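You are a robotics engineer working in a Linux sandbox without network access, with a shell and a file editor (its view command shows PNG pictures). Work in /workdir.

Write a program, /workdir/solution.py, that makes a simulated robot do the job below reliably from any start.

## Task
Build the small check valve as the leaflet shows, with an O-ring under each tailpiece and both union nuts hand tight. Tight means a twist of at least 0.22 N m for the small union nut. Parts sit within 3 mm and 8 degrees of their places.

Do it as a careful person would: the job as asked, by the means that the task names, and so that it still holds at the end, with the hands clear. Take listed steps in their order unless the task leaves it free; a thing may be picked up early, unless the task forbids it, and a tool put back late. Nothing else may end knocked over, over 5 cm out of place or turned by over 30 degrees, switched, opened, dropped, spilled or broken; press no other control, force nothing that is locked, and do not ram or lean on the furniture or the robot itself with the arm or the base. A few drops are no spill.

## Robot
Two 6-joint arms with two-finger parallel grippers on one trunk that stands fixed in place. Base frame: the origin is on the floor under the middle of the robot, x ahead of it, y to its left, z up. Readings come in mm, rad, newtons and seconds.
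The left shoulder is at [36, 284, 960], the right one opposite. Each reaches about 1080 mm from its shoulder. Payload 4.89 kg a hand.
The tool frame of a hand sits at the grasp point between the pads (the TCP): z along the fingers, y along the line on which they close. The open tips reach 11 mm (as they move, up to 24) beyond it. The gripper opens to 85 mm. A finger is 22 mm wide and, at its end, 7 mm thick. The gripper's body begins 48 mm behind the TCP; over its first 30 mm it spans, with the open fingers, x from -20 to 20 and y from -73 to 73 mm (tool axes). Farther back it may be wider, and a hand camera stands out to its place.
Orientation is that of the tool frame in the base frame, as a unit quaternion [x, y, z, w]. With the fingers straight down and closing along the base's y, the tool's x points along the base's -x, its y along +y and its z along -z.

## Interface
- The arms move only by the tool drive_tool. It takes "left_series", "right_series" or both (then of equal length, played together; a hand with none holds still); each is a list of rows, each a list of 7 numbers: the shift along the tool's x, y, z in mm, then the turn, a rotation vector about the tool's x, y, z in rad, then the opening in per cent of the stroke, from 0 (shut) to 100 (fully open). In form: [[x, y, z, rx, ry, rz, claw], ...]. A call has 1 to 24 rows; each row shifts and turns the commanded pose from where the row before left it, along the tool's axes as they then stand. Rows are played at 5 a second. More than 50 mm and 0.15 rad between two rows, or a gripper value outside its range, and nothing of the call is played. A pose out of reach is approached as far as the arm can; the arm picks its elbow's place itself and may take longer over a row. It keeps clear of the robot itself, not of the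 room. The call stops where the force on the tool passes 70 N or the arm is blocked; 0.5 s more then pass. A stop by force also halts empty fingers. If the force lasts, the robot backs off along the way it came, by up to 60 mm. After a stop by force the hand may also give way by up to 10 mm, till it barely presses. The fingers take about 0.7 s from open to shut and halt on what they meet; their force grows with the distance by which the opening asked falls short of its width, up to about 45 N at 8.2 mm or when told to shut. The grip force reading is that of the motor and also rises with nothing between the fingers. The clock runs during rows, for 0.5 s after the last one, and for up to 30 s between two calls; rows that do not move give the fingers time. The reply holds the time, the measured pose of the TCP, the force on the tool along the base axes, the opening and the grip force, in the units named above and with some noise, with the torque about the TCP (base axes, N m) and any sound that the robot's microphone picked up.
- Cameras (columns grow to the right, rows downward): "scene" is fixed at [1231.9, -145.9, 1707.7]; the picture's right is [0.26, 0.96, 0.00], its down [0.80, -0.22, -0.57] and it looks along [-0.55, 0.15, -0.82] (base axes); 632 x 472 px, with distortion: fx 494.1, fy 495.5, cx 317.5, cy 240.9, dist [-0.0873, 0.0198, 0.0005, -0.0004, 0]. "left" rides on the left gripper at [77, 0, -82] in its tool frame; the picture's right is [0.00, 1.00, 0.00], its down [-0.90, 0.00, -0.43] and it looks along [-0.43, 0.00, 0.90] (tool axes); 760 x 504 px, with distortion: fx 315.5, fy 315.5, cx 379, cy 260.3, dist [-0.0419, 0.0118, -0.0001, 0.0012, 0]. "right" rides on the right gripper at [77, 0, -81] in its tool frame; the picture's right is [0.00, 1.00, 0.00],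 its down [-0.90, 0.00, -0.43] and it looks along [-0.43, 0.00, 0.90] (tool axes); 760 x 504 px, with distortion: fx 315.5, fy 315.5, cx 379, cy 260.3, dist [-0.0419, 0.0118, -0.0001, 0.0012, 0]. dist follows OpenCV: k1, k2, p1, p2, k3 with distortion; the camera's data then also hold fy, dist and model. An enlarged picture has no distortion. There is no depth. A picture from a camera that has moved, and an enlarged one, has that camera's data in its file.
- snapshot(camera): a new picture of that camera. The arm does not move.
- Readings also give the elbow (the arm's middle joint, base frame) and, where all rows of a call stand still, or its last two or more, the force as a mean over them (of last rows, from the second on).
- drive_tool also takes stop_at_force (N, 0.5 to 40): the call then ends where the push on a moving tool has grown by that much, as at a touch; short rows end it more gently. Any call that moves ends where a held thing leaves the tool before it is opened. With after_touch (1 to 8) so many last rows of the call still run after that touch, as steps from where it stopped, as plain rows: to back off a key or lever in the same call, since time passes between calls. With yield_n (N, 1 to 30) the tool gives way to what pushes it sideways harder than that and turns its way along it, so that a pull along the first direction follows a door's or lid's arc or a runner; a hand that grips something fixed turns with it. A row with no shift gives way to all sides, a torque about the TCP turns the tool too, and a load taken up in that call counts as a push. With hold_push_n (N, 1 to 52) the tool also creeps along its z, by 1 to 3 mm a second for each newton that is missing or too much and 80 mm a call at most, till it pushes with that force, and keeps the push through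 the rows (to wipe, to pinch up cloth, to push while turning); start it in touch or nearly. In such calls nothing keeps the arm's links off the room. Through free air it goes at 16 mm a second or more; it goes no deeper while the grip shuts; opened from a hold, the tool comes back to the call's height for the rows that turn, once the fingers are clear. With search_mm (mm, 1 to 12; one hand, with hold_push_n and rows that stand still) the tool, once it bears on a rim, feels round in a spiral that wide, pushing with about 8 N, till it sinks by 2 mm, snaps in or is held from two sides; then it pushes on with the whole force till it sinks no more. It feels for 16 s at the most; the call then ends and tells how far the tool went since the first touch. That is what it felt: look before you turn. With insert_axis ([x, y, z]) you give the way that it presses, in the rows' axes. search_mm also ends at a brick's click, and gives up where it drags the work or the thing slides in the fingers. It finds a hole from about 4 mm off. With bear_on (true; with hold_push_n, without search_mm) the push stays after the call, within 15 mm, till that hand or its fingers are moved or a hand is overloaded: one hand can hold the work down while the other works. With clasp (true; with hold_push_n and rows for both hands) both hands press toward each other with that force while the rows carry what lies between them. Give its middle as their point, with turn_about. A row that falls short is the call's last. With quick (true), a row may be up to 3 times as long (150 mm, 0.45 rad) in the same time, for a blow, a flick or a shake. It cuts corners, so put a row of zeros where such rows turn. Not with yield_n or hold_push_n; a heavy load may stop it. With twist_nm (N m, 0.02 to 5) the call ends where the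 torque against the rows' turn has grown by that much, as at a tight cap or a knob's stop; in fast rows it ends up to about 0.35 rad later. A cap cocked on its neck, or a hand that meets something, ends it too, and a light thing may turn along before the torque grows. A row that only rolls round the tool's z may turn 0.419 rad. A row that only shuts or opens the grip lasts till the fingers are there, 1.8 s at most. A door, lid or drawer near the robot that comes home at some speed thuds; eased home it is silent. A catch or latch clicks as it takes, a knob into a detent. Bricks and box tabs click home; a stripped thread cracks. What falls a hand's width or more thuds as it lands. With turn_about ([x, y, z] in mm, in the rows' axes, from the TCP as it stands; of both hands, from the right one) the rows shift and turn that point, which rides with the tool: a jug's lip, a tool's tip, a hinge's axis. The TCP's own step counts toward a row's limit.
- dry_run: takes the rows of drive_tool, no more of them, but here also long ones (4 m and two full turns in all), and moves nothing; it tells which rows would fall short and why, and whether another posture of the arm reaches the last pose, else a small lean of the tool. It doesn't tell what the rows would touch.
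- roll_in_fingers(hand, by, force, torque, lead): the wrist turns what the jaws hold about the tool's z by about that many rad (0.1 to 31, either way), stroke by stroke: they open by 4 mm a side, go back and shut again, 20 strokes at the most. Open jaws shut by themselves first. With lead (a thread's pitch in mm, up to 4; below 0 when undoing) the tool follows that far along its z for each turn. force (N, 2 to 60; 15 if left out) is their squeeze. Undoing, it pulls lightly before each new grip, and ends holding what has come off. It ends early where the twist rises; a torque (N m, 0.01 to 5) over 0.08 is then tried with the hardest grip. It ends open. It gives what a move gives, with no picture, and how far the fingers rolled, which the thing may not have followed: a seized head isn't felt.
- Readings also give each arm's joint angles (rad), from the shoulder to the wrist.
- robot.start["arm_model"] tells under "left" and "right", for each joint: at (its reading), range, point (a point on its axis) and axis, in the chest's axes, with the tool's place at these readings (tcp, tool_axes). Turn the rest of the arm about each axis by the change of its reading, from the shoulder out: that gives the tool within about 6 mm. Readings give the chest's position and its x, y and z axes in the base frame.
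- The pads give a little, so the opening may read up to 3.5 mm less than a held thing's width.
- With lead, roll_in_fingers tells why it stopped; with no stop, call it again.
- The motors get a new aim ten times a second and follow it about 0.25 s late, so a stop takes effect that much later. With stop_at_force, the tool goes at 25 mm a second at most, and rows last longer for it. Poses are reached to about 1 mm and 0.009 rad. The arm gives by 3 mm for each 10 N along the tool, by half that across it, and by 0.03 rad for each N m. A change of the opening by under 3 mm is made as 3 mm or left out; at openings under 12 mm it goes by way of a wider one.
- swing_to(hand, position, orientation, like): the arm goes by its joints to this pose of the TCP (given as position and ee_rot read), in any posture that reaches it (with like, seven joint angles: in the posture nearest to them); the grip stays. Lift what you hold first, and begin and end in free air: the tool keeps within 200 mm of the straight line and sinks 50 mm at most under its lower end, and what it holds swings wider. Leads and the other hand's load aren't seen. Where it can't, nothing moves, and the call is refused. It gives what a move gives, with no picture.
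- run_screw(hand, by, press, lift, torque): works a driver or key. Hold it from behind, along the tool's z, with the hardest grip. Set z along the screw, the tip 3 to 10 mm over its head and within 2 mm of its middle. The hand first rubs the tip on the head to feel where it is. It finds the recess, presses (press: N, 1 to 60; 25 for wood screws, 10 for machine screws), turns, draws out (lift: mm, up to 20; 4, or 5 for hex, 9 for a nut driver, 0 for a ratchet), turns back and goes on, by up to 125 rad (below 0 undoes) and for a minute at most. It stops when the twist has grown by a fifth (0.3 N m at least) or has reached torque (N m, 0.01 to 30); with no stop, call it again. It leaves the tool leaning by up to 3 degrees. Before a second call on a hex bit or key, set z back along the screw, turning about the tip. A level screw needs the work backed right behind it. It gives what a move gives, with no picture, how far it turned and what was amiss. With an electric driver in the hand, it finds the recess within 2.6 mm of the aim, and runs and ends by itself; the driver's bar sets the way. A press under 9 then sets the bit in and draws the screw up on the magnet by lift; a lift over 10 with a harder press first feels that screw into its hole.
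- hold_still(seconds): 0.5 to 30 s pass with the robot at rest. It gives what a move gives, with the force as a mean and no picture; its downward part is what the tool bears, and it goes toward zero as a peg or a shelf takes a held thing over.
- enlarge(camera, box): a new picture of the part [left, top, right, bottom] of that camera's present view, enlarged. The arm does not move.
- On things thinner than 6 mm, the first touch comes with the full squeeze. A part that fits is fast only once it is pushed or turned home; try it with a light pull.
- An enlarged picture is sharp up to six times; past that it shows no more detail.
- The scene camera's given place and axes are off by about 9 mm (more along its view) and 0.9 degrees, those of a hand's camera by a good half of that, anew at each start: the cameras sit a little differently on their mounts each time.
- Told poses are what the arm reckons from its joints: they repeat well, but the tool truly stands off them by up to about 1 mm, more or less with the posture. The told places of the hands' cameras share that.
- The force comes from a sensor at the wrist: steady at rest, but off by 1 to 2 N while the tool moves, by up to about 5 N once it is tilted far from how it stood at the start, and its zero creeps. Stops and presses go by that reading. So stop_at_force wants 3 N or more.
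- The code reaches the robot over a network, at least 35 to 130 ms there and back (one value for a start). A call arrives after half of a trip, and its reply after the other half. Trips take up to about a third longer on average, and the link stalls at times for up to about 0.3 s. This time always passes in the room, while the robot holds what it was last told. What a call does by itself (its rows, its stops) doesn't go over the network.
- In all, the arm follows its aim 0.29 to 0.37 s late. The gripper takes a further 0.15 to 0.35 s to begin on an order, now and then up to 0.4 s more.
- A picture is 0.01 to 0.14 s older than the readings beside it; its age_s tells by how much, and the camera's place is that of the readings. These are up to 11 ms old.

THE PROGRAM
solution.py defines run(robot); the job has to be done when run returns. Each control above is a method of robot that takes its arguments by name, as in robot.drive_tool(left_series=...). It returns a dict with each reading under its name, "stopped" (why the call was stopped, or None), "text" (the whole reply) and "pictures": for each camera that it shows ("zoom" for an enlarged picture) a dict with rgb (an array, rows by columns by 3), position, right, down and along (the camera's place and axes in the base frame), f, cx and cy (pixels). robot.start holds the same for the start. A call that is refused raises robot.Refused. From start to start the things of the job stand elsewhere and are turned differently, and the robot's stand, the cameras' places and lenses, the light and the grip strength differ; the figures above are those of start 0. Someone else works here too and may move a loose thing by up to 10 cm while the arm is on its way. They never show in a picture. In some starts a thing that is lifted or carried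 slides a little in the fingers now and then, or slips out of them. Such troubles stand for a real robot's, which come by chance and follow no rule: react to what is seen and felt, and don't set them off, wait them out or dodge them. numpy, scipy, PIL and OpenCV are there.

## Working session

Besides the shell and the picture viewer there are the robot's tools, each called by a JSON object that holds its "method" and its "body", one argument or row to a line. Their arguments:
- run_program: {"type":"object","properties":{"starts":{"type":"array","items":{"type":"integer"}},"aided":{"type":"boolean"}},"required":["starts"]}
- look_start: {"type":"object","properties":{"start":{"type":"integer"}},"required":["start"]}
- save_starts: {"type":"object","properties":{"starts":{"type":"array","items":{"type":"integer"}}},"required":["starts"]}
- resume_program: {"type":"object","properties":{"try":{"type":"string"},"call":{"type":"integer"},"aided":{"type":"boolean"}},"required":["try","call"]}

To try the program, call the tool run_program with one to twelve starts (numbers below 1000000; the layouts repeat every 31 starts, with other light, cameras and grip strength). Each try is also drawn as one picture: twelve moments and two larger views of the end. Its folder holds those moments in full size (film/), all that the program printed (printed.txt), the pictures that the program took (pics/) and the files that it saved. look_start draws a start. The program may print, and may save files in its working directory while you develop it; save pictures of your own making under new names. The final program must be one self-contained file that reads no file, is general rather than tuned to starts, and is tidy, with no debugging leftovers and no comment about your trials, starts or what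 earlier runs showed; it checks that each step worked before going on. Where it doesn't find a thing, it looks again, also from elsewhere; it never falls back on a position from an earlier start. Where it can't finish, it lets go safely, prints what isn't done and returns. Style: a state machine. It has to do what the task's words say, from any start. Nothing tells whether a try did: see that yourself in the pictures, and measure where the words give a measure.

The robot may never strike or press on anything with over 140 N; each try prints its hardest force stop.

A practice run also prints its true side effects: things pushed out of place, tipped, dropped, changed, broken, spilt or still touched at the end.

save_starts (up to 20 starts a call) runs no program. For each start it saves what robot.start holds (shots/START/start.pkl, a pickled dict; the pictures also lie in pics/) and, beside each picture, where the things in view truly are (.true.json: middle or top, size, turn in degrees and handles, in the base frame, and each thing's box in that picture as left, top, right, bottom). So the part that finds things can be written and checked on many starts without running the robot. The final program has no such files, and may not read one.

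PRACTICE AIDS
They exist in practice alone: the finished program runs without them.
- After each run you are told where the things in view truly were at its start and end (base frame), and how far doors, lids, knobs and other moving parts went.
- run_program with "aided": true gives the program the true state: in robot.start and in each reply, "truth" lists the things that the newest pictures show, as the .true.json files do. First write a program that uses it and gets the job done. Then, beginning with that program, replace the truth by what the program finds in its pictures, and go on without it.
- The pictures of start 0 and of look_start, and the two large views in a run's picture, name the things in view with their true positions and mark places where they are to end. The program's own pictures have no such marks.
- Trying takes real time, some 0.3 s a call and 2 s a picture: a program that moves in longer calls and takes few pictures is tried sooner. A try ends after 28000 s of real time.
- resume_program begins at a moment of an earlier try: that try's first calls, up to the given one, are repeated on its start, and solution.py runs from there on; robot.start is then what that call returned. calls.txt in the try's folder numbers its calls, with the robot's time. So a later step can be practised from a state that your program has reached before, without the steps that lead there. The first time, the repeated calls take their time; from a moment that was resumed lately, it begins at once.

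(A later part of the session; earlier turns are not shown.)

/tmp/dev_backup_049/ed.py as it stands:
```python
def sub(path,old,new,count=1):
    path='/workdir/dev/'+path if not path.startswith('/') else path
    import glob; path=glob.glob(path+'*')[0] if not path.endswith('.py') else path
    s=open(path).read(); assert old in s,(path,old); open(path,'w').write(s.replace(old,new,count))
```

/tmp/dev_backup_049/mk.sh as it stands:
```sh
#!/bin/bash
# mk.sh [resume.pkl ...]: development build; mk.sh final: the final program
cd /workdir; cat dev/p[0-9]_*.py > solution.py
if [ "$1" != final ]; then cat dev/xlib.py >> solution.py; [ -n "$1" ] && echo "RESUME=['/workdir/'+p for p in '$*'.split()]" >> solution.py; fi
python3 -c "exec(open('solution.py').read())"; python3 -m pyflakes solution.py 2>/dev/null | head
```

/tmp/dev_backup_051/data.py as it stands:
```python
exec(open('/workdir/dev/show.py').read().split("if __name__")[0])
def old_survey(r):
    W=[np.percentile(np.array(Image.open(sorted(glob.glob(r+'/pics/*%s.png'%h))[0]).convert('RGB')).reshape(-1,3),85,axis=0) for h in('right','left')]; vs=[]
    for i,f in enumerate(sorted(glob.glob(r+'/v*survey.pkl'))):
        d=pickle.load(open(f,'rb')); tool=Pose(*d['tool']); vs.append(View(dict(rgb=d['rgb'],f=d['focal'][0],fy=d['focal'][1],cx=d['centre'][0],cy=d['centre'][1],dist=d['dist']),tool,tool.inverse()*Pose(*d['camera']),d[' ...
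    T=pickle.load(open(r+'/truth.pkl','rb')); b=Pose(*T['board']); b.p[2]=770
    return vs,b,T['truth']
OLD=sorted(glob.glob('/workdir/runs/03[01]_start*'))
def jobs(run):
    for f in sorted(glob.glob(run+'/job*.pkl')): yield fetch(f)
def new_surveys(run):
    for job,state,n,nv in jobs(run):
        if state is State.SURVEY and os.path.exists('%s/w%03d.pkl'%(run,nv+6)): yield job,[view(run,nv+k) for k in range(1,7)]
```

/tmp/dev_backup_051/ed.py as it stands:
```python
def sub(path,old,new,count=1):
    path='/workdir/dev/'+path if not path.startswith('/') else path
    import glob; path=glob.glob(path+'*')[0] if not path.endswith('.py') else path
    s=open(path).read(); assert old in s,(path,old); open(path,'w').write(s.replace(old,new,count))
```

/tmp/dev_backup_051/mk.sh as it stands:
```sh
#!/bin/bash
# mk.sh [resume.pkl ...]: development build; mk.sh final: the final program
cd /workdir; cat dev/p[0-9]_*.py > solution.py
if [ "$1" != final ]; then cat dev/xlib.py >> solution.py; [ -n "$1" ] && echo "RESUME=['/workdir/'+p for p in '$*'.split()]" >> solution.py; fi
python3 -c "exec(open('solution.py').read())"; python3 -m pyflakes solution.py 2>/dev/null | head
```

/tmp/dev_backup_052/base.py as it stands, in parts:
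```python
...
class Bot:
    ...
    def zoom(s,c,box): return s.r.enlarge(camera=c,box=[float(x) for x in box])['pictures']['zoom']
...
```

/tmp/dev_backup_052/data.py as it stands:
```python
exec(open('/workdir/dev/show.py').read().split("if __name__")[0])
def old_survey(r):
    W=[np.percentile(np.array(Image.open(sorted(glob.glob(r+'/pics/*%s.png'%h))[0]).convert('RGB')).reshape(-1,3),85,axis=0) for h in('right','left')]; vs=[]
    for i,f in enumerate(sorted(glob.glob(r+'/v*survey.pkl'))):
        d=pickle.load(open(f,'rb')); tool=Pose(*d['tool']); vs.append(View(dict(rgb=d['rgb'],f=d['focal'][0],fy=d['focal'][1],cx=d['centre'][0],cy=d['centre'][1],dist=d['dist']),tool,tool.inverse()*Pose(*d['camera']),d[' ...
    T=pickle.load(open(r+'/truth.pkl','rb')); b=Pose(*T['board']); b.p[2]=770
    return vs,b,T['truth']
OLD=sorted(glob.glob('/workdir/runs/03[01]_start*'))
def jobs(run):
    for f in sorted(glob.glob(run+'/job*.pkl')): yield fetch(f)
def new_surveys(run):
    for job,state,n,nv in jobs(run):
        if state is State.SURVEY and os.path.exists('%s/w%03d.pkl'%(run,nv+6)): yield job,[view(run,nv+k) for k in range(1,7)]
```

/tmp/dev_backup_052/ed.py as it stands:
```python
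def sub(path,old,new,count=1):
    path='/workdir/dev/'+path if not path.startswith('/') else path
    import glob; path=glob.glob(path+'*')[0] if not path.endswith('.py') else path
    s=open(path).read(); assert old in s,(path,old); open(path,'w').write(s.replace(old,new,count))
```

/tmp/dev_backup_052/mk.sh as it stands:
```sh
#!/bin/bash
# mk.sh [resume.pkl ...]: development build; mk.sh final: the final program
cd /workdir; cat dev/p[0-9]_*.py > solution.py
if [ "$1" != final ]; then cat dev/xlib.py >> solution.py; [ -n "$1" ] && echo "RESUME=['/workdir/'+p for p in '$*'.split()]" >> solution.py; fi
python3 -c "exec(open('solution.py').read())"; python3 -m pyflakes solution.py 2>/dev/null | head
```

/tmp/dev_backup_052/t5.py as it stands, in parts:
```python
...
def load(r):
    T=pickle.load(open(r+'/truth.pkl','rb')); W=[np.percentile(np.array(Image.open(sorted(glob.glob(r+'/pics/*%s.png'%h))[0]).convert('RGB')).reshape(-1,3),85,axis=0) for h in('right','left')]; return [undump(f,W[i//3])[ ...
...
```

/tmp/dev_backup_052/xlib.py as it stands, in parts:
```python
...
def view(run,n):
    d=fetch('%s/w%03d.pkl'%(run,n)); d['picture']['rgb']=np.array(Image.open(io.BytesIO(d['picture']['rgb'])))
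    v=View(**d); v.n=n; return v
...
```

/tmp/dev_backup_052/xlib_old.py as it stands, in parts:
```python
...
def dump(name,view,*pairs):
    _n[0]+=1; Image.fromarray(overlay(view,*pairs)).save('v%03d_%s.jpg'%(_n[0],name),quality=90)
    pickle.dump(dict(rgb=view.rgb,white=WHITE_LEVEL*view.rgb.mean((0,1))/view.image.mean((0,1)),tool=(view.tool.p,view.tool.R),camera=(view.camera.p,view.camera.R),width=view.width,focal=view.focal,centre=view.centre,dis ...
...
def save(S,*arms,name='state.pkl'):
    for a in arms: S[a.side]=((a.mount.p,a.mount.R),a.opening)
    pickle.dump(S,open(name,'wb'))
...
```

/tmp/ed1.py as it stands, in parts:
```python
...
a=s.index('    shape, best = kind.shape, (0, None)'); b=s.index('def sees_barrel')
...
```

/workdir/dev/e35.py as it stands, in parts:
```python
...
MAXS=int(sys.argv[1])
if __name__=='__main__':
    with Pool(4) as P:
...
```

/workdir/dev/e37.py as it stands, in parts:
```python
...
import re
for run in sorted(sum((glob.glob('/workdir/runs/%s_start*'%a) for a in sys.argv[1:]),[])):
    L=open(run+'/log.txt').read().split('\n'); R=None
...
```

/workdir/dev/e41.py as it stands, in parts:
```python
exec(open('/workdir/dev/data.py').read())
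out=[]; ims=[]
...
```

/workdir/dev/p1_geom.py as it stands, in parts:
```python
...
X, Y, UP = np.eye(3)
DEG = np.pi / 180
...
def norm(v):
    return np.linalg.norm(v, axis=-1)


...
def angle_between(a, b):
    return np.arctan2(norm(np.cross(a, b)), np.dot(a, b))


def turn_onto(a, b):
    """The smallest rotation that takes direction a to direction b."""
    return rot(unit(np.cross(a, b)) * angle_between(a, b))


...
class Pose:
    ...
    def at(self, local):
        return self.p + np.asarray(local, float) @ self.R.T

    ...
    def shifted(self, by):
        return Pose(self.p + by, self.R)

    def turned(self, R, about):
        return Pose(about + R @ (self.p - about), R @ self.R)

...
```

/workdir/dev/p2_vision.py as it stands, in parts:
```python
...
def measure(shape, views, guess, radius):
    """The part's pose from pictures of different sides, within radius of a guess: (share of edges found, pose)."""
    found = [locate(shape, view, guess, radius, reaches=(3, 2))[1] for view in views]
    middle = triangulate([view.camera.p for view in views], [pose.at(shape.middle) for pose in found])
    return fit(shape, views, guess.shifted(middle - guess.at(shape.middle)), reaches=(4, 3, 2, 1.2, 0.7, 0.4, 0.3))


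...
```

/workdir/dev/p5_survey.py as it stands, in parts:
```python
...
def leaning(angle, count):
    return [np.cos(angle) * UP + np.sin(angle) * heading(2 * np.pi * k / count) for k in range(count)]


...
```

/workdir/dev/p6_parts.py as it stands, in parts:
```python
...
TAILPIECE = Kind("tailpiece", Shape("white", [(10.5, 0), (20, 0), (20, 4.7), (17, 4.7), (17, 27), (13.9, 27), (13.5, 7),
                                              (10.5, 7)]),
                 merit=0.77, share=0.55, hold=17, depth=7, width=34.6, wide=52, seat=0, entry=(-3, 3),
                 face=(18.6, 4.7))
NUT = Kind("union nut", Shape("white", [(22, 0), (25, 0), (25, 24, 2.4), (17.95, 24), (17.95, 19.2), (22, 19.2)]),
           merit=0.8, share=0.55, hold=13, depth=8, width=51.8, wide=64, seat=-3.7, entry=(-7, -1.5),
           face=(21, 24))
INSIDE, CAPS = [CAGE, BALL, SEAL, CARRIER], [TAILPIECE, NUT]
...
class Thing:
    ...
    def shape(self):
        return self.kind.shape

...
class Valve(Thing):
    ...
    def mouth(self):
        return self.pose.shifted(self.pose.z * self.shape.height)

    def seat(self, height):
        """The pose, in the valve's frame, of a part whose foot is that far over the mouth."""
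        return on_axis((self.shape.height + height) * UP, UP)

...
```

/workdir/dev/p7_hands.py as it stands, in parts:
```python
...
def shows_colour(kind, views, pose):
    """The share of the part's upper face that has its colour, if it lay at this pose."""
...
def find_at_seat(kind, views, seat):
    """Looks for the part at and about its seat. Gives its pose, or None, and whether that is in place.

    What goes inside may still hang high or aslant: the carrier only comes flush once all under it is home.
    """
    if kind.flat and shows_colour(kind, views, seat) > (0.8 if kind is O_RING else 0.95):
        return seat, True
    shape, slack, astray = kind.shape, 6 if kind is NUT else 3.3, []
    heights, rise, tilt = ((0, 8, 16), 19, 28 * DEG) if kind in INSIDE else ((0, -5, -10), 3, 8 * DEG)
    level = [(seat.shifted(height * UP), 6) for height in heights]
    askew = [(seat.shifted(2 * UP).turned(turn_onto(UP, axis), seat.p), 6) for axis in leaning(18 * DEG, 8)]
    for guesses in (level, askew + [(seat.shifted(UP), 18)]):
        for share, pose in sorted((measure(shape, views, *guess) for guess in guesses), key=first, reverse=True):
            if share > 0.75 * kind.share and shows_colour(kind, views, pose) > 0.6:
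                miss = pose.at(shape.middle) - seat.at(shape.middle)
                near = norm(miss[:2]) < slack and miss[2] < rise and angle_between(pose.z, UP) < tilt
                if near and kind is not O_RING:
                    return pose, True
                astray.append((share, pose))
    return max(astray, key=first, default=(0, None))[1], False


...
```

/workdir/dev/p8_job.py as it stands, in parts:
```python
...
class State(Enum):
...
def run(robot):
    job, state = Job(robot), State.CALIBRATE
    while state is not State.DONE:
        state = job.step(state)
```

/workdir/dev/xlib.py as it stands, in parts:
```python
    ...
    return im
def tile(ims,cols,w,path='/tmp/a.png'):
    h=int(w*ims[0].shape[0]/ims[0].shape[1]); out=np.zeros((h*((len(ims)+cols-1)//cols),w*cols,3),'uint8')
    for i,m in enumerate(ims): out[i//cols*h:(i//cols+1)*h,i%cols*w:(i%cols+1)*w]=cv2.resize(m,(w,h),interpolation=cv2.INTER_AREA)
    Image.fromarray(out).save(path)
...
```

{"method": "run_program", "body": {
  "starts": [28,29,30,33,230,231,232,233,234,235,236,237]
}}

```text
start 28: the program ran to its end; ended at 1172 s after 700 calls; force stops 0; side effects: none; picture: runs/053_start28/film.png
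truly, at the start (base frame, mm): clear valve body middle [711.0, -88.0, 823.0], turned 169.0 degrees; grey ball cage middle [838.0, -39.0, 795.0], turned 176.0 degrees; orange check ball middle [655.0, -65.0, 781.0], turned -159.0 degrees; thick seat seal middle [845.0, -110.0, 781.0], turned 0.0 degrees; small tailpiece middle [540.0, 47.0, 780.0], turned -115.0 degrees; small tailpiece middle [829.0, -168.0, 780.0], turned 107.0 degrees; white seat carrier middle [683.0, 11.0, 784.0], turned -167.0 degrees; thin o-ring middle [515.0, -15.0, 780.0], turned 0.0 degrees; small union nut middle [834.0, 31.0, 782.0], turned -62.0 degrees; thin o-ring middle [515.0, -100.0, 780.0], turned 0.0 degrees; small union nut middle [938.0, -64.0, 782.0], turned -1.0 degrees; inlet union nut middle [545.0, 198.0, 791.0], turned -114.0 degrees; inlet tailpiece middle [528.0, 206.0, 791.0], turned 66.0 degrees; clear check valve middle [600.0, 174.0, 791.0], turned 66.0 degrees; outlet union nut middle [656.0, 149.0, 791.0], turned 66.0 degrees; outlet tailpiece middle [673.0, 141.0, 791.0], turned -114.0 degrees
truly, at the end (base frame, mm): clear valve body middle [731.0, -59.0, 851.0], turned 165.0 degrees; grey ball cage middle [732.0, -58.0, 846.0], turned -174.0 degrees; orange check ball middle [732.0, -58.0, 857.0], turned -104.0 degrees; thick seat seal middle [731.0, -58.0, 873.0], turned 0.0 degrees; small tailpiece middle [732.0, -58.0, 917.0], turned -122.0 degrees; small tailpiece middle [731.0, -58.0, 785.0], turned -105.0 degrees; white seat carrier middle [731.0, -59.0, 889.0], turned -169.0 degrees; small union nut middle [731.0, -59.0, 800.0], turned -117.0 degrees; small union nut middle [731.0, -59.0, 901.0], turned -177.0 degrees; valve leaflet middle [570.0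, 422.0, 893.0], turned 0.0 degrees
truly, parts that move: desk sign back leaf turns from -20 (shut) to 0 (open) degrees: 0 at the start, 0 to 0 on the way, 0 at the end
nut tight at 0.36 N m
nut tight at 0.38 N m

start 29: the program ran to its end; ended at 1401 s after 841 calls; force stops 0; side effects: none; picture: runs/053_start29/film.png
truly, at the start (base frame, mm): clear valve body middle [653.0, 12.0, 823.0], turned 127.0 degrees; grey ball cage middle [745.0, 78.0, 796.0], turned 161.0 degrees; orange check ball middle [630.0, 89.0, 781.0], turned -74.0 degrees; thick seat seal middle [795.0, -10.0, 781.0], turned 0.0 degrees; small tailpiece middle [519.0, 128.0, 783.0], turned -95.0 degrees; small tailpiece middle [547.0, -31.0, 783.0], turned -8.0 degrees; white seat carrier middle [607.0, 167.0, 775.0], turned -1.0 degrees; thin o-ring middle [465.0, 85.0, 780.0], turned 0.0 degrees; small union nut middle [870.0, 85.0, 782.0], turned 0.0 degrees; thin o-ring middle [465.0, 0.0, 780.0], turned 0.0 degrees; small union nut middle [996.0, -32.0, 778.0], turned -64.0 degrees; clear check valve middle [550.0, 274.0, 791.0], turned 66.0 degrees; inlet union nut middle [495.0, 298.0, 791.0], turned -114.0 degrees; inlet tailpiece middle [478.0, 306.0, 791.0], turned 66.0 degrees; outlet union nut middle [606.0, 249.0, 791.0], turned 66.0 degrees; outlet tailpiece middle [623.0, 241.0, 791.0], turned -114.0 degrees
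truly, at the end (base frame, mm): clear valve body middle [701.0, 39.0, 851.0], turned 123.0 degrees; small tailpiece middle [701.0, 39.0, 917.0], turned 0.0 degrees; white seat carrier middle [701.0, 39.0, 889.0], turned -140.0 degrees; small union nut middle [701.0, 39.0, 901.0], turned -166.0 degrees; small union nut middle [701.0, 39.0, 800.0], turned -150.0 degrees; valve leaflet middle [519.0, 475.0, 893.0], turned 3.0 degrees
fetch: the union nut is no longer at [871.  87. 782.]
nut tight at 0.37 N m
nut tight at 0.52 N m

start 30: the program ran to its end; ended at 1660 s after 973 calls; force stops 0; side effects: none; picture: runs/053_start30/film.png
truly, at the start (base frame, mm): clear valve body middle [657.0, 10.0, 823.0], turned -83.0 degrees; grey ball cage middle [756.0, 18.0, 796.0], turned -59.0 degrees; orange check ball middle [643.0, 83.0, 781.0], turned 61.0 degrees; thick seat seal middle [795.0, -60.0, 781.0], turned 0.0 degrees; small tailpiece middle [533.0, -90.0, 783.0], turned 8.0 degrees; small tailpiece middle [693.0, -99.0, 784.0], turned 129.0 degrees; white seat carrier middle [574.0, 3.0, 783.0], turned 95.0 degrees; thin o-ring middle [465.0, 35.0, 780.0], turned 0.0 degrees; small union nut middle [876.0, 3.0, 782.0], turned -23.0 degrees; thin o-ring middle [465.0, -50.0, 780.0], turned 0.0 degrees; small union nut middle [987.0, -4.0, 780.0], turned -18.0 degrees; valve leaflet middle [520.0, 460.0, 893.0], turned 0.0 degrees; outlet union nut middle [606.0, 199.0, 791.0], turned 66.0 degrees; red desk sign middle [779.0, 346.0, 807.0], turned -16.0 degrees; outlet tailpiece middle [623.0, 191.0, 791.0], turned -114.0 degrees; clear check valve middle [550.0, 224.0, 791.0], turned 66.0 degrees
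truly, at the end (base frame, mm): clear valve body middle [701.0, -9.0, 851.0], turned -76.0 degrees; small tailpiece middle [702.0, -8.0, 917.0], turned 6.0 degrees; small tailpiece middle [702.0, -8.0, 785.0], turned -124.0 degrees; white seat carrier middle [701.0, -9.0, 889.0], turned 98.0 degrees; small union nut middle [701.0, -9.0, 901.0], turned 165.0 degrees; thin o-ring middle [701.0, -9.0, 800.0], turned 5.0 degrees; small union nut middle [701.0, -9.0, 800.0], turned 171.0 degrees; valve leaflet middle [520.0, 460.0, 893.0], turned 0.0 degrees
truly, parts that move: desk sign back leaf turns from -20 (shut) to 0 (open) degrees: 0 at the start, 0 to 0 on the way, 0 at the end
fetch: the cage is no longer at [756.  18. 797.]
insert: the right arm was stopped: stopped in row 4 (right hand): the held thing left the tool; the commanded pose is now the measured one
nut tight at 0.38 N m
insert: the right arm was stopped: stopped in row 10 (right hand): the held thing left the tool; the commanded pose is now the measured one
screw: the nut is not in the fingers
fetch: no union nut is at [701.  11. 907.]
nut tight at 0.37 N m

start 33: the simulator could not run this start; take another

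start 230: the program ran to its end; ended at 1441 s after 857 calls; force stops 0; side effects: none; picture: runs/053_start230/film.png
truly, at the start (base frame, mm): clear valve body middle [641.0, 77.0, 823.0], turned -103.0 degrees; grey ball cage middle [760.0, 62.0, 795.0], turned 85.0 degrees; orange check ball middle [558.0, 54.0, 781.0], turned 114.0 degrees; thick seat seal middle [745.0, -10.0, 781.0], turned 0.0 degrees; small tailpiece middle [660.0, -61.0, 782.0], turned -88.0 degrees; small tailpiece middle [479.0, 100.0, 783.0], turned 105.0 degrees; white seat carrier middle [640.0, 156.0, 773.0], turned -17.0 degrees; thin o-ring middle [415.0, 85.0, 780.0], turned 0.0 degrees; small union nut middle [742.0, 123.0, 782.0], turned 85.0 degrees; thin o-ring middle [415.0, 0.0, 780.0], turned 0.0 degrees; small union nut middle [924.0, -50.0, 779.0], turned -37.0 degrees; outlet tailpiece middle [573.0, 241.0, 791.0], turned -114.0 degrees; outlet union nut middle [556.0, 249.0, 791.0], turned 66.0 degrees; clear check valve middle [500.0, 274.0, 791.0], turned 66.0 degrees; inlet union nut middle [445.0, 298.0, 791.0], turned -114.0 degrees; inlet tailpiece middle [428.0, 306.0, 791.0], turned 66.0 degrees
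truly, at the end (base frame, mm): clear valve body middle [651.0, 39.0, 851.0], turned -97.0 degrees; small tailpiece middle [651.0, 40.0, 785.0], turned 103.0 degrees; small tailpiece middle [652.0, 40.0, 917.0], turned 94.0 degrees; white seat carrier middle [651.0, 39.0, 889.0], turned -18.0 degrees; small union nut middle [651.0, 39.0, 901.0], turned -92.0 degrees; small union nut middle [651.0, 39.0, 800.0], turned -138.0 degrees; valve leaflet middle [476.0, 479.0, 893.0], turned 0.0 degrees
truly, parts that move: desk sign back leaf turns from -20 (shut) to 0 (open) degrees: 0 at the start, 0 to 0 on the way, 0 at the end
stand: the body does not sit properly in the fingers
insert: the right arm was stopped: stopped in row 10 (right hand): the held thing left the tool; the commanded pose is now the measured one
nut tight at 0.37 N m
insert: the right arm was stopped: stopped in row 5 (right hand): the held thing left the tool; the commanded pose is now the measured one
nut tight at 0.39 N m

start 231: the program ran to its end; ended at 1228 s after 736 calls; force stops 0; side effects: none; picture: runs/053_start231/film.png
truly, at the start (base frame, mm): clear valve body middle [734.0, -34.0, 823.0], turned -79.0 degrees; grey ball cage middle [805.0, 22.0, 795.0], turned 123.0 degrees; orange check ball middle [661.0, -58.0, 783.0], turned -130.0 degrees; thick seat seal middle [795.0, -110.0, 781.0], turned 0.0 degrees; small tailpiece middle [527.0, -90.0, 783.0], turned -164.0 degrees; small tailpiece middle [849.0, -149.0, 783.0], turned 167.0 degrees; white seat carrier middle [727.0, 30.0, 783.0], turned 161.0 degrees; thin o-ring middle [465.0, -15.0, 780.0], turned 0.0 degrees; small union nut middle [870.0, -15.0, 782.0], turned 0.0 degrees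; thin o-ring middle [465.0, -100.0, 780.0], turned 0.0 degrees; small union nut middle [962.0, -39.0, 782.0], turned 42.0 degrees; outlet union nut middle [606.0, 149.0, 791.0], turned 66.0 degrees; clear check valve middle [550.0, 174.0, 791.0], turned 66.0 degrees; outlet tailpiece middle [623.0, 141.0, 791.0], turned -114.0 degrees; valve leaflet middle [517.0, 396.0, 893.0], turned -1.0 degrees; inlet union nut middle [495.0, 198.0, 791.0], turned -114.0 degrees
truly, at the end (base frame, mm): clear valve body middle [702.0, -61.0, 851.0], turned -104.0 degrees; small tailpiece middle [702.0, -60.0, 917.0], turned 175.0 degrees; small tailpiece middle [702.0, -60.0, 785.0], turned -173.0 degrees; white seat carrier middle [702.0, -61.0, 889.0], turned 148.0 degrees; small union nut middle [702.0, -61.0, 901.0], turned 177.0 degrees; small union nut middle [702.0, -61.0, 800.0], turned 128.0 degrees; valve leaflet middle [517.0, 396.0, 893.0], turned -1.0 degrees
tighten: the left arm was stopped: stopped in row 4 (left hand): the held thing left the tool; the commanded pose is now the measured one
nut tight at 0.37 N m
nut tight at 0.41 N m

start 232: the program ran to its end; ended at 1347 s after 768 calls; force stops 0; side effects: none; picture: runs/053_start232/film.png
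truly, at the start (base frame, mm): clear valve body middle [714.0, 22.0, 823.0], turned -88.0 degrees; grey ball cage middle [858.0, 80.0, 795.0], turned -172.0 degrees; orange check ball middle [584.0, -34.0, 781.0], turned 176.0 degrees; thick seat seal middle [795.0, -10.0, 781.0], turned 0.0 degrees; small tailpiece middle [646.0, -52.0, 784.0], turned -54.0 degrees; small tailpiece middle [765.0, -68.0, 780.0], turned 72.0 degrees; white seat carrier middle [593.0, 19.0, 783.0], turned -169.0 degrees; thin o-ring middle [465.0, 85.0, 780.0], turned 0.0 degrees; small union nut middle [749.0, 150.0, 778.0], turned -83.0 degrees; thin o-ring middle [465.0, 0.0, 780.0], turned 0.0 degrees; small union nut middle [994.0, -24.0, 779.0], turned -45.0 degrees; clear check valve middle [550.0, 274.0, 791.0], turned 66.0 degrees; inlet union nut middle [495.0, 298.0, 791.0], turned -114.0 degrees; inlet tailpiece middle [478.0, 306.0, 791.0], turned 66.0 degrees; outlet union nut middle [606.0, 249.0, 791.0], turned 66.0 degrees; outlet tailpiece middle [623.0, 241.0, 791.0], turned -114.0 degrees
truly, at the end (base frame, mm): clear valve body middle [700.0, 39.0, 851.0], turned -100.0 degrees; grey ball cage middle [700.0, 39.0, 846.0], turned 178.0 degrees; orange check ball middle [700.0, 39.0, 857.0], turned -152.0 degrees; thick seat seal middle [700.0, 39.0, 873.0], turned -7.0 degrees; small tailpiece middle [700.0, 39.0, 785.0], turned 61.0 degrees; small tailpiece middle [700.0, 39.0, 917.0], turned 64.0 degrees; white seat carrier middle [700.0, 39.0, 889.0], turned -175.0 degrees; small union nut middle [700.0, 39.0, 901.0], turned 98.0 degrees; small union nut middle [700.0, 39.0, 800.0], turned -176.0 degrees; valve leaflet middle [522.0, 529.0, 893.0],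 turned 1.0 degrees
truly, parts that move: desk sign back leaf turns from -20 (shut) to 0 (open) degrees: 0 at the start, 0 to 0 on the way, 0 at the end
stand: no body is at [703.  49. 848.]
nut tight at 0.40 N m
nut tight at 0.35 N m

start 233: the program ran to its end; ended at 1360 s after 822 calls; force stops 0; side effects: none; picture: runs/053_start233/film.png
truly, at the start (base frame, mm): clear valve body middle [737.0, 250.0, 785.0], turned 176.0 degrees; grey ball cage middle [881.0, -16.0, 795.0], turned -22.0 degrees; orange check ball middle [705.0, 55.0, 783.0], turned -163.0 degrees; thick seat seal middle [795.0, -10.0, 781.0], turned 0.0 degrees; small tailpiece middle [660.0, -40.0, 785.0], turned 13.0 degrees; small tailpiece middle [543.0, 129.0, 783.0], turned -41.0 degrees; white seat carrier middle [722.0, -32.0, 785.0], turned -26.0 degrees; thin o-ring middle [465.0, 85.0, 780.0], turned 0.0 degrees; small union nut middle [870.0, 85.0, 782.0], turned 0.0 degrees; thin o-ring middle [465.0, 0.0, 780.0], turned 0.0 degrees; small union nut middle [1014.0, -5.0, 772.0], turned 14.0 degrees; clear check valve middle [550.0, 274.0, 791.0], turned 66.0 degrees; inlet union nut middle [495.0, 298.0, 791.0], turned -114.0 degrees; inlet tailpiece middle [478.0, 306.0, 791.0], turned 66.0 degrees; outlet union nut middle [606.0, 249.0, 791.0], turned 66.0 degrees; outlet tailpiece middle [623.0, 241.0, 791.0], turned -114.0 degrees
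truly, at the end (base frame, mm): clear valve body middle [702.0, 40.0, 851.0], turned -180.0 degrees; small tailpiece middle [702.0, 41.0, 917.0], turned 15.0 degrees; small tailpiece middle [702.0, 41.0, 785.0], turned 47.0 degrees; white seat carrier middle [702.0, 40.0, 889.0], turned -18.0 degrees; small union nut middle [702.0, 40.0, 901.0], turned -149.0 degrees; small union nut middle [702.0, 40.0, 800.0], turned 150.0 degrees; valve leaflet middle [520.0, 510.0, 893.0], turned 0.0 degrees
truly, parts that move: desk sign back leaf turns from -20 (shut) to 0 (open) degrees: 0 at the start, 0 to 0 on the way, 0 at the end
fetch: the union nut is no longer at [870.  85. 782.]
nut tight at 0.34 N m
fetch: the right arm was stopped: stopped in row 23 (right hand): the held thing left the tool; the commanded pose is now the measured one
nut tight at 0.39 N m

start 234: the program ran to its end; ended at 1471 s after 840 calls; force stops 0; side effects: none; picture: runs/053_start234/film.png
truly, at the start (base frame, mm): clear valve body middle [796.0, 81.0, 785.0], turned 117.0 degrees; grey ball cage middle [777.0, -176.0, 795.0], turned -92.0 degrees; orange check ball middle [624.0, -82.0, 783.0], turned 29.0 degrees; thick seat seal middle [696.0, -145.0, 781.0], turned -45.0 degrees; small tailpiece middle [582.0, 104.0, 783.0], turned -45.0 degrees; small tailpiece middle [518.0, 40.0, 783.0], turned -45.0 degrees; white seat carrier middle [655.0, 133.0, 773.0], turned -104.0 degrees; thin o-ring middle [530.0, 156.0, 780.0], turned -45.0 degrees; small union nut middle [740.0, -77.0, 783.0], turned -134.0 degrees; thin o-ring middle [470.0, 95.0, 780.0], turned -45.0 degrees; small union nut middle [892.0, -259.0, 772.0], turned -134.0 degrees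; inlet tailpiece middle [695.0, 303.0, 791.0], turned 21.0 degrees; inlet union nut middle [702.0, 286.0, 791.0], turned -159.0 degrees; plywood valve board middle [665.0, -42.0, 769.0], turned -45.0 degrees; clear check valve middle [724.0, 229.0, 791.0], turned 21.0 degrees; outlet union nut middle [746.0, 172.0, 791.0], turned 21.0 degrees
truly, at the end (base frame, mm): clear valve body middle [666.0, -41.0, 851.0], turned 160.0 degrees; small tailpiece middle [666.0, -41.0, 785.0], turned 38.0 degrees; small tailpiece middle [666.0, -41.0, 917.0], turned -50.0 degrees; white seat carrier middle [666.0, -41.0, 889.0], turned -104.0 degrees; small union nut middle [666.0, -41.0, 901.0], turned 51.0 degrees; small union nut middle [666.0, -41.0, 800.0], turned -66.0 degrees
truly, parts that move: desk sign back leaf turns from -20 (shut) to 0 (open) degrees: 0 at the start, 0 to 0 on the way, 0 at the end
nut tight at 0.34 N m
fetch: the union nut is no longer at [ 892. -258.  772.]
insert: the right arm was stopped: stopped in row 17 (right hand): the held thing left the tool; the commanded pose is now the measured one
fetch: no union nut is at [666. -40. 906.]
nut tight at 0.37 N m

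start 235: the program ran to its end; ended at 1254 s after 782 calls; force stops 0; side effects: none; picture: runs/053_start235/film.png
truly, at the start (base frame, mm): clear valve body middle [677.0, -118.0, 823.0], turned -30.0 degrees; grey ball cage middle [870.0, -75.0, 795.0], turned -26.0 degrees; orange check ball middle [677.0, -2.0, 783.0], turned -9.0 degrees; thick seat seal middle [795.0, -110.0, 781.0], turned 0.0 degrees; small tailpiece middle [538.0, -15.0, 783.0], turned 0.0 degrees; small tailpiece middle [538.0, -105.0, 783.0], turned 0.0 degrees; white seat carrier middle [705.0, 53.0, 773.0], turned -134.0 degrees; thin o-ring middle [465.0, -15.0, 780.0], turned 0.0 degrees; small union nut middle [872.0, -4.0, 782.0], turned -160.0 degrees; thin o-ring middle [465.0, -100.0, 780.0], turned 0.0 degrees; small union nut middle [1003.0, -114.0, 777.0], turned -130.0 degrees; red desk sign middle [779.0, 296.0, 807.0], turned -16.0 degrees; valve leaflet middle [544.0, 432.0, 893.0], turned 0.0 degrees; desk sign back leaf middle [785.0, 315.0, 807.0], turned to 0.0 degrees (shut -20.0, open 0.0); outlet union nut middle [606.0, 149.0, 791.0], turned 66.0 degrees; outlet tailpiece middle [623.0, 141.0, 791.0], turned -114.0 degrees
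truly, at the end (base frame, mm): clear valve body middle [700.0, -61.0, 851.0], turned 10.0 degrees; grey ball cage middle [700.0, -60.0, 846.0], turned 19.0 degrees; orange check ball middle [700.0, -60.0, 857.0], turned 55.0 degrees; thick seat seal middle [700.0, -60.0, 873.0], turned 45.0 degrees; small tailpiece middle [700.0, -60.0, 785.0], turned 38.0 degrees; small tailpiece middle [700.0, -60.0, 917.0], turned 28.0 degrees; white seat carrier middle [700.0, -61.0, 889.0], turned -95.0 degrees; small union nut middle [700.0, -61.0, 901.0], turned 68.0 degrees; small union nut middle [700.0, -61.0, 800.0], turned -60.0 degrees; valve leaflet middle [544.0, 432.0, 893.0], turned 0.0 degrees
truly, parts that move: desk sign back leaf turns from -20 (shut) to 0 (open) degrees: 0 at the start, 0 to 0 on the way, 0 at the end
nut tight at 0.36 N m
nut tight at 0.38 N m

start 236: the program ran to its end; ended at 1252 s after 744 calls; force stops 0; side effects: none; picture: runs/053_start236/film.png
truly, at the start (base frame, mm): clear valve body middle [715.0, 111.0, 785.0], turned -12.0 degrees; grey ball cage middle [743.0, -67.0, 796.0], turned -35.0 degrees; orange check ball middle [643.0, -113.0, 783.0], turned -3.0 degrees; thick seat seal middle [795.0, -110.0, 781.0], turned 0.0 degrees; small tailpiece middle [538.0, -15.0, 783.0], turned 0.0 degrees; small tailpiece middle [719.0, -164.0, 781.0], turned -137.0 degrees; white seat carrier middle [733.0, 30.0, 783.0], turned -131.0 degrees; thin o-ring middle [465.0, -15.0, 780.0], turned 0.0 degrees; small union nut middle [870.0, -15.0, 782.0], turned 0.0 degrees; thin o-ring middle [465.0, -100.0, 780.0], turned 0.0 degrees; small union nut middle [1006.0, -44.0, 777.0], turned -31.0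 degrees; valve leaflet middle [517.0, 361.0, 893.0], turned 1.0 degrees; inlet union nut middle [494.0, 198.0, 791.0], turned -114.0 degrees; inlet tailpiece middle [478.0, 206.0, 791.0], turned 66.0 degrees; clear check valve middle [550.0, 174.0, 791.0], turned 66.0 degrees; outlet union nut middle [606.0, 149.0, 791.0], turned 66.0 degrees
truly, at the end (base frame, mm): clear valve body middle [700.0, -60.0, 851.0], turned -98.0 degrees; grey ball cage middle [700.0, -59.0, 846.0], turned -49.0 degrees; orange check ball middle [700.0, -59.0, 857.0], turned 16.0 degrees; thick seat seal middle [701.0, -59.0, 873.0], turned -1.0 degrees; small tailpiece middle [701.0, -59.0, 917.0], turned -6.0 degrees; small tailpiece middle [701.0, -59.0, 785.0], turned 131.0 degrees; white seat carrier middle [700.0, -60.0, 889.0], turned -136.0 degrees; small union nut middle [700.0, -60.0, 901.0], turned 177.0 degrees; small union nut middle [700.0, -60.0, 800.0], turned -161.0 degrees
truly, parts that move: desk sign back leaf turns from -20 (shut) to 0 (open) degrees: 0 at the start, 0 to 0 on the way, 0 at the end
nut tight at 0.40 N m
nut tight at 0.38 N m

start 237: the program ran to its end; ended at 1189 s after 739 calls; force stops 0; side effects: none; picture: runs/053_start237/film.png
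truly, at the start (base frame, mm): clear valve body middle [774.0, -54.0, 823.0], turned -167.0 degrees; grey ball cage middle [933.0, -153.0, 795.0], turned -158.0 degrees; orange check ball middle [730.0, -116.0, 783.0], turned -126.0 degrees; thick seat seal middle [845.0, -160.0, 781.0], turned 0.0 degrees; small tailpiece middle [707.0, -215.0, 780.0], turned -131.0 degrees; small tailpiece middle [583.0, -81.0, 783.0], turned -126.0 degrees; white seat carrier middle [678.0, -58.0, 784.0], turned 96.0 degrees; thin o-ring middle [515.0, -65.0, 780.0], turned 0.0 degrees; small union nut middle [920.0, -65.0, 782.0], turned 0.0 degrees; thin o-ring middle [515.0, -150.0, 780.0], turned 0.0 degrees; small union nut middle [1064.0, -195.0, 772.0], turned 6.0 degrees; inlet union nut middle [545.0, 148.0, 791.0], turned -114.0 degrees; inlet tailpiece middle [528.0, 156.0, 791.0], turned 66.0 degrees; clear check valve middle [600.0, 124.0, 791.0], turned 66.0 degrees; outlet union nut middle [656.0, 99.0, 791.0], turned 66.0 degrees; outlet tailpiece middle [673.0, 91.0, 791.0], turned -114.0 degrees
truly, at the end (base frame, mm): clear valve body middle [720.0, -80.0, 851.0], turned -165.0 degrees; grey ball cage middle [721.0, -80.0, 846.0], turned -152.0 degrees; thick seat seal middle [721.0, -80.0, 873.0], turned 8.0 degrees; small tailpiece middle [721.0, -80.0, 785.0], turned 121.0 degrees; small tailpiece middle [721.0, -80.0, 917.0], turned -115.0 degrees; white seat carrier middle [720.0, -80.0, 889.0], turned 113.0 degrees; small union nut middle [720.0, -80.0, 901.0], turned -162.0 degrees; small union nut middle [720.0, -80.0, 800.0], turned 150.0 degrees
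truly, parts that move: desk sign back leaf turns from -20 (shut) to 0 (open) degrees: 0 at the start, 0 to 0 on the way, 0 at the end
nut tight at 0.37 N m
nut tight at 0.38 N m
```

```bash
cd /workdir; ls runs/053_start30 runs/053_start30/film; ls runs/053_start30/pics | tail -5; cat > dev/ends.py <<'EOF'
import sys,glob,numpy as np,cv2
from PIL import Image
ims=[]
for r in sorted(glob.glob('/workdir/runs/%s_start*'%sys.argv[1])):
    F=sorted(glob.glob(r+'/film/*'))
    if not F: continue
    im=np.array(Image.open([f for f in F if 'end' not in f][-1]).convert('RGB')); h,w=im.shape[:2]
    im=cv2.resize(im[int(.3*h):int(.92*h),int(.28*w):int(.9*w)],(400,300),interpolation=cv2.INTER_CUBIC); cv2.putText(im,r.split('start')[1],(5,25),0,.9,(255,0,0),2); ims.append(im)
while len(ims)%4: ims.append(0*ims[0])
Image.fromarray(np.vstack([np.hstack(ims[i:i+4]) for i in range(0,len(ims),4)])).save('/tmp/a.png')
EOF
python3 dev/ends.py 053
```

```text
runs/053_start30:
calls.txt
film
film.png
pics
printed.txt
solution.py

runs/053_start30/film:
00_0s.png
01_51s.png
02_91s.png
03_160s.png
04_262s.png
05_410s.png
06_566s.png
07_777s.png
08_962s.png
09_1192s.png
10_1395s.png
11_1660s.png
970_zoom.png
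983_zoom.json
983_zoom.png
991_zoom.json
991_zoom.png
```

View /tmp/a.png

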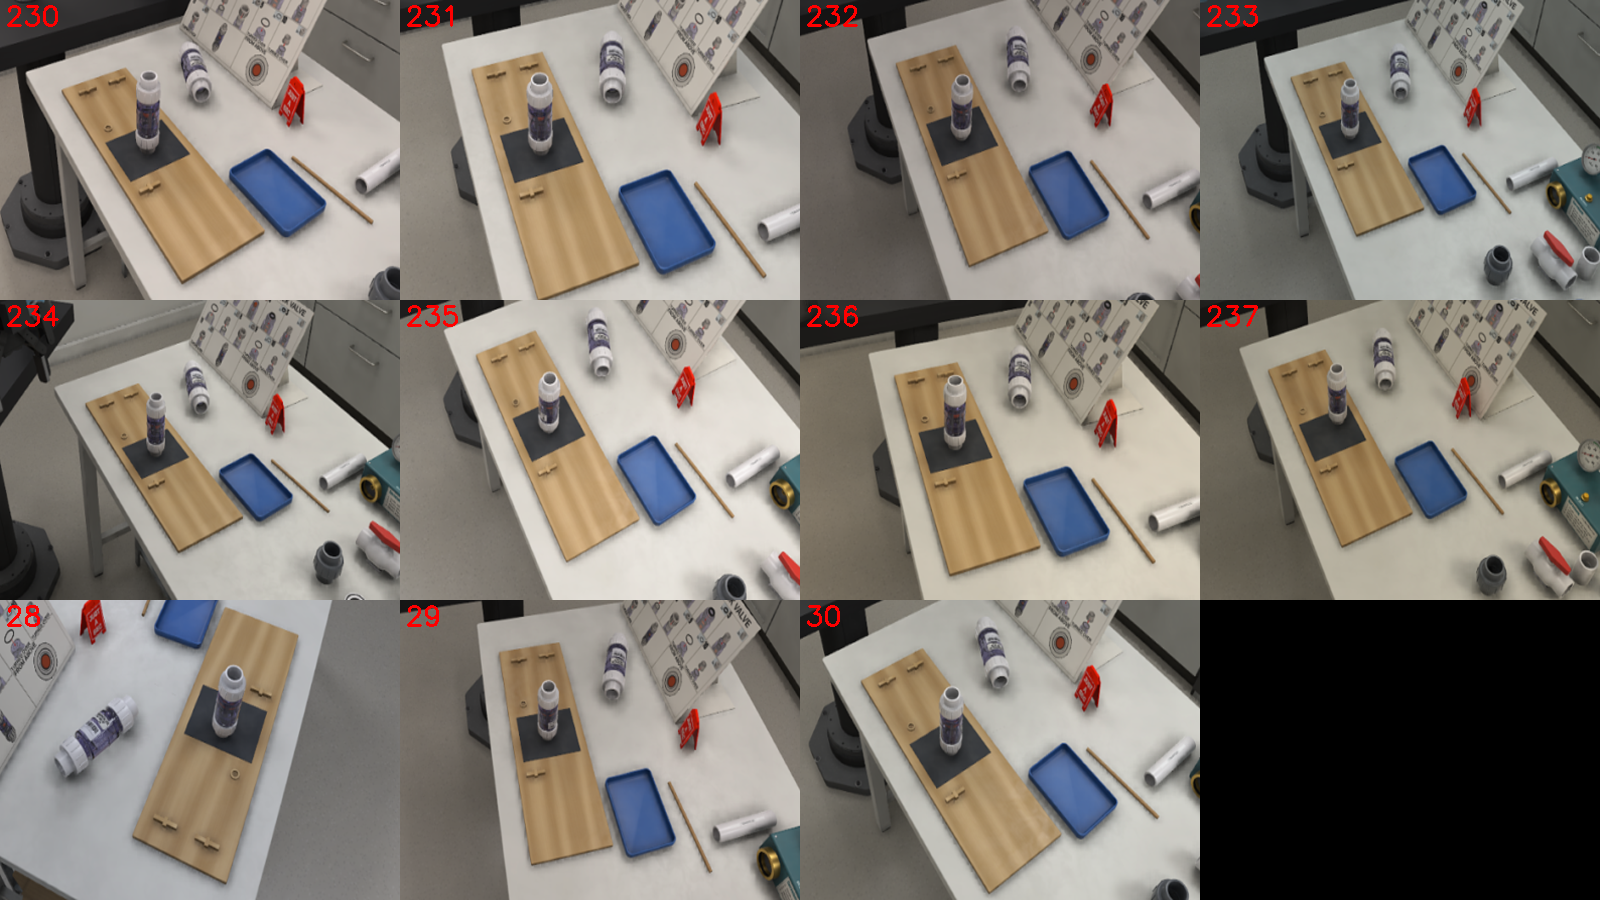

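```bash
cd /workdir; grep -n "hold_push" runs/053_start30/calls.txt | head -5 | cut -c1-260; sed -n 1,6p runs/053_start30/calls.txt | cut -c1-200; ls runs/053_start30/pics | head -12; grep -c . runs/053_start30/calls.txt; grep -n "enlarge" runs/053_start30/calls.txt | tail -3 | cut -c1-200
```

```text
1 0.1 s snapshot
2 0.1 s snapshot
3 5.7 s drive_tool
4 8.5 s drive_tool
5 9.4 s drive_tool
6 9.5 s enlarge
000_left.json
000_left.png
000_right.json
000_right.png
000_scene.json
000_scene.png
001_left.json
001_left.png
002_right.json
002_right.png
007_zoom.json
007_zoom.png
973
959:959 1632.4 s enlarge
967:967 1645.7 s enlarge
970:970 1651.7 s enlarge
```

```bash
cd /workdir; cat > dev/checks.py <<'EOF'
import sys,glob,json,numpy as np,cv2
from PIL import Image
rows=[]
for r in sorted(glob.glob('/workdir/runs/%s_start*'%sys.argv[1])):
    F=sorted(glob.glob(r+'/pics/*zoom.json'),key=lambda f:int(f.split('/')[-1].split('_')[0]))[12:]
    S=[f for f in F if abs(np.degrees(np.arccos(-json.load(open(f))['along'][2]))-9)<1.5][1::2]
    if not S: continue
    row=[]
    for f in S[:9]:
        im=np.array(Image.open(f[:-4]+'png').convert('RGB')); h,w=im.shape[:2]
        im=cv2.resize(im[int(.1*h):int(.9*h),w//2-int(.4*h):w//2+int(.4*h)],(130,130),interpolation=cv2.INTER_AREA); row.append((255*(im/255.)**.7).astype('uint8'))
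    cv2.putText(row[0],r.split('start')[1],(2,16),0,.6,(255,0,0),2)
    rows.append(row); print(r[-8:],len(S))
n=max(map(len,rows)); rows=[np.hstack(row+[0*row[0]]*(n-len(row))) for row in rows]
if len(rows)%2: rows.append(0*rows[0])
k=len(rows)//2
Image.fromarray(np.hstack([np.vstack(rows[:k]),np.vstack(rows[k:])])).save('/tmp/a.png')
EOF
python3 dev/checks.py 053
```

```text
start230 6
start231 6
start232 6
start233 6
start234 6
start235 7
start236 6
start237 6
_start28 6
_start29 6
_start30 6
```

View /tmp/a.png

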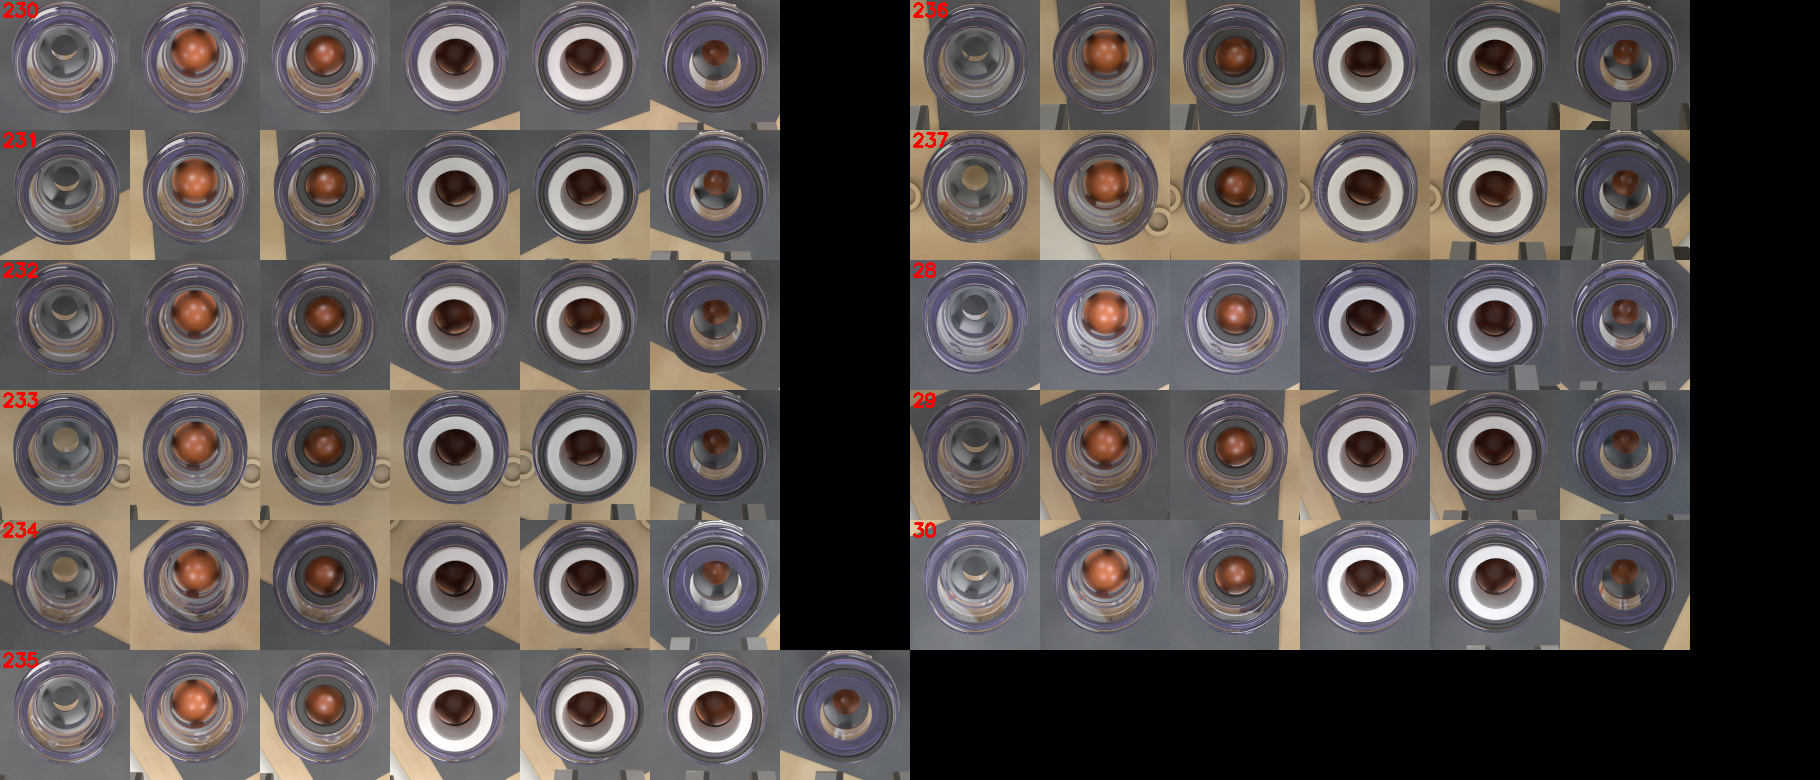

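```bash
cd /workdir; dev/mk.sh; cat dev/lib.py | head -5; cat > dev/e42.py <<'EOF'
exec(open('/workdir/dev/data.py').read())
from multiprocessing import Pool
def one(run):
    out=[]; J=list(jobs(run))
    for i,(job,state,n,nv) in enumerate(J[:-1]):
        if state is State.CHECK and job.todo[0] in CAPS:
            nxt=J[i+1]
            present=job.todo[0] is NUT
            if present and nxt[1] is not State.SCREW: present=None
            if job.todo[0] is TAILPIECE and nxt[0].todo[0] is not NUT: continue
            vs=[view(run,nv+1),view(run,nv+2)]; seat=job.valve.mouth.shifted(NUT.seat*UP); shape=NUT.shape
            level = [(seat.shifted(height * UP), 6) for height in (0,-5,-10)]
            askew = [(seat.shifted(2 * UP).turned(turn_onto(UP, axis), seat.p), 6) for axis in leaning(18 * DEG, 8)]
            rows=[]
            for g in level+askew+[(seat.shifted(UP), 18)]:
                s,p=measure(shape,vs,*g); miss=p.at(shape.middle)-seat.at(shape.middle)
                near=norm(miss[:2])<6 and miss[2]<3 and angle_between(p.z,UP)<8*DEG
                rows.append((s,near,miss[2],*[shows_colour(replace(NUT,face=f),vs,p) for f in ((21,24),(23,23.5),(24,22))]))
            out.append((run[-12:],nv+1,present,np.array(rows)))
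    return out
if __name__=='__main__':
    with Pool(2) as P: O=sum(P.map(one,sorted(glob.glob('/workdir/runs/05[012]_start*'))),[])
    pickle.dump(O,open('/tmp/e42.pkl','wb'))
EOF
time python3 dev/e42.py; python3 - <<'EOF'
import pickle,numpy as np
np.set_printoptions(precision=2,suppress=True,linewidth=170)
O=pickle.load(open('/tmp/e42.pkl','rb'))
for pres in (True,False,None):
    S=[o for o in O if o[2] is pres]; print(pres,len(S))
    for c in (3,4,5):
        if pres: v=[o[3][o[3][:3,0].argmax(),c] for o in S]
        else: v=[o[3][o[3][:,0]>.41][:,c].max(initial=0) for o in S]
        print('  col',c,np.percentile(v,[0,5,25,50,75,95,100]))
        if not pres: print('     near',np.percentile([o[3][(o[3][:,0]>.41)&(o[3][:,1]>0)][:,c].max(initial=0) for o in S],[0,5,25,50,75,95,100]))
    print('  share',np.percentile([o[3][:,0].max() for o in S],[0,5,25,50,75,95,100]))
EOF
```

```text
import glob as _g
for _f in sorted(_g.glob('/workdir/dev/p[0-9]_*.py'))+['/workdir/dev/xlib.py']: exec(compile(open(_f).read(),_f,'exec'))
True 62
  col 3 [1. 1. 1. 1. 1. 1. 1.]
  col 4 [1. 1. 1. 1. 1. 1. 1.]
  col 5 [1. 1. 1. 1. 1. 1. 1.]
  share [0.55 0.57 0.65 0.68 0.71 0.76 0.8 ]
False 57
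  col 3 [0.   0.   0.   0.56 0.67 0.74 0.78]
     near [0.   0.   0.   0.   0.   0.58 0.65]
  col 4 [0.   0.   0.   0.42 0.51 0.61 0.69]
     near [0.   0.   0.   0.   0.   0.48 0.58]
  col 5 [0.   0.   0.   0.36 0.46 0.55 0.59]
     near [0.   0.   0.   0.   0.   0.42 0.53]
  share [0.36 0.38 0.4  0.44 0.46 0.49 0.56]
None 13
  col 3 [0.   0.31 0.62 0.67 0.69 0.74 0.75]
     near [0.   0.   0.   0.   0.   0.51 0.53]
  col 4 [0.   0.21 0.44 0.48 0.51 0.62 0.64]
     near [0.   0.   0.   0.   0.   0.33 0.33]
  col 5 [0.   0.18 0.38 0.43 0.46 0.51 0.52]
     near [0.   0.   0.   0.   0.   0.31 0.32]
  share [0.38 0.42 0.46 0.46 0.47 0.5  0.51]
real	1m19.492s
user	2m6.128s
sys	0m3.800s
```

```bash
cd /workdir; python3 - <<'EOF'
exec(open('/workdir/dev/ed.py').read())
sub('p6_','face=(21, 24))','face=(24, 22))')
sub('p7_','''    shape, slack, astray = kind.shape, 6 if kind is NUT else 3.3, []
''','''    shape, astray = kind.shape, []
    slack, coloured = (6, 0.8) if kind is NUT else (3.3, 0.6)
''')
sub('p7_','shows_colour(kind, views, pose) > 0.6:','shows_colour(kind, views, pose) > coloured:')
EOF
dev/mk.sh
```

```text
(no output)
```

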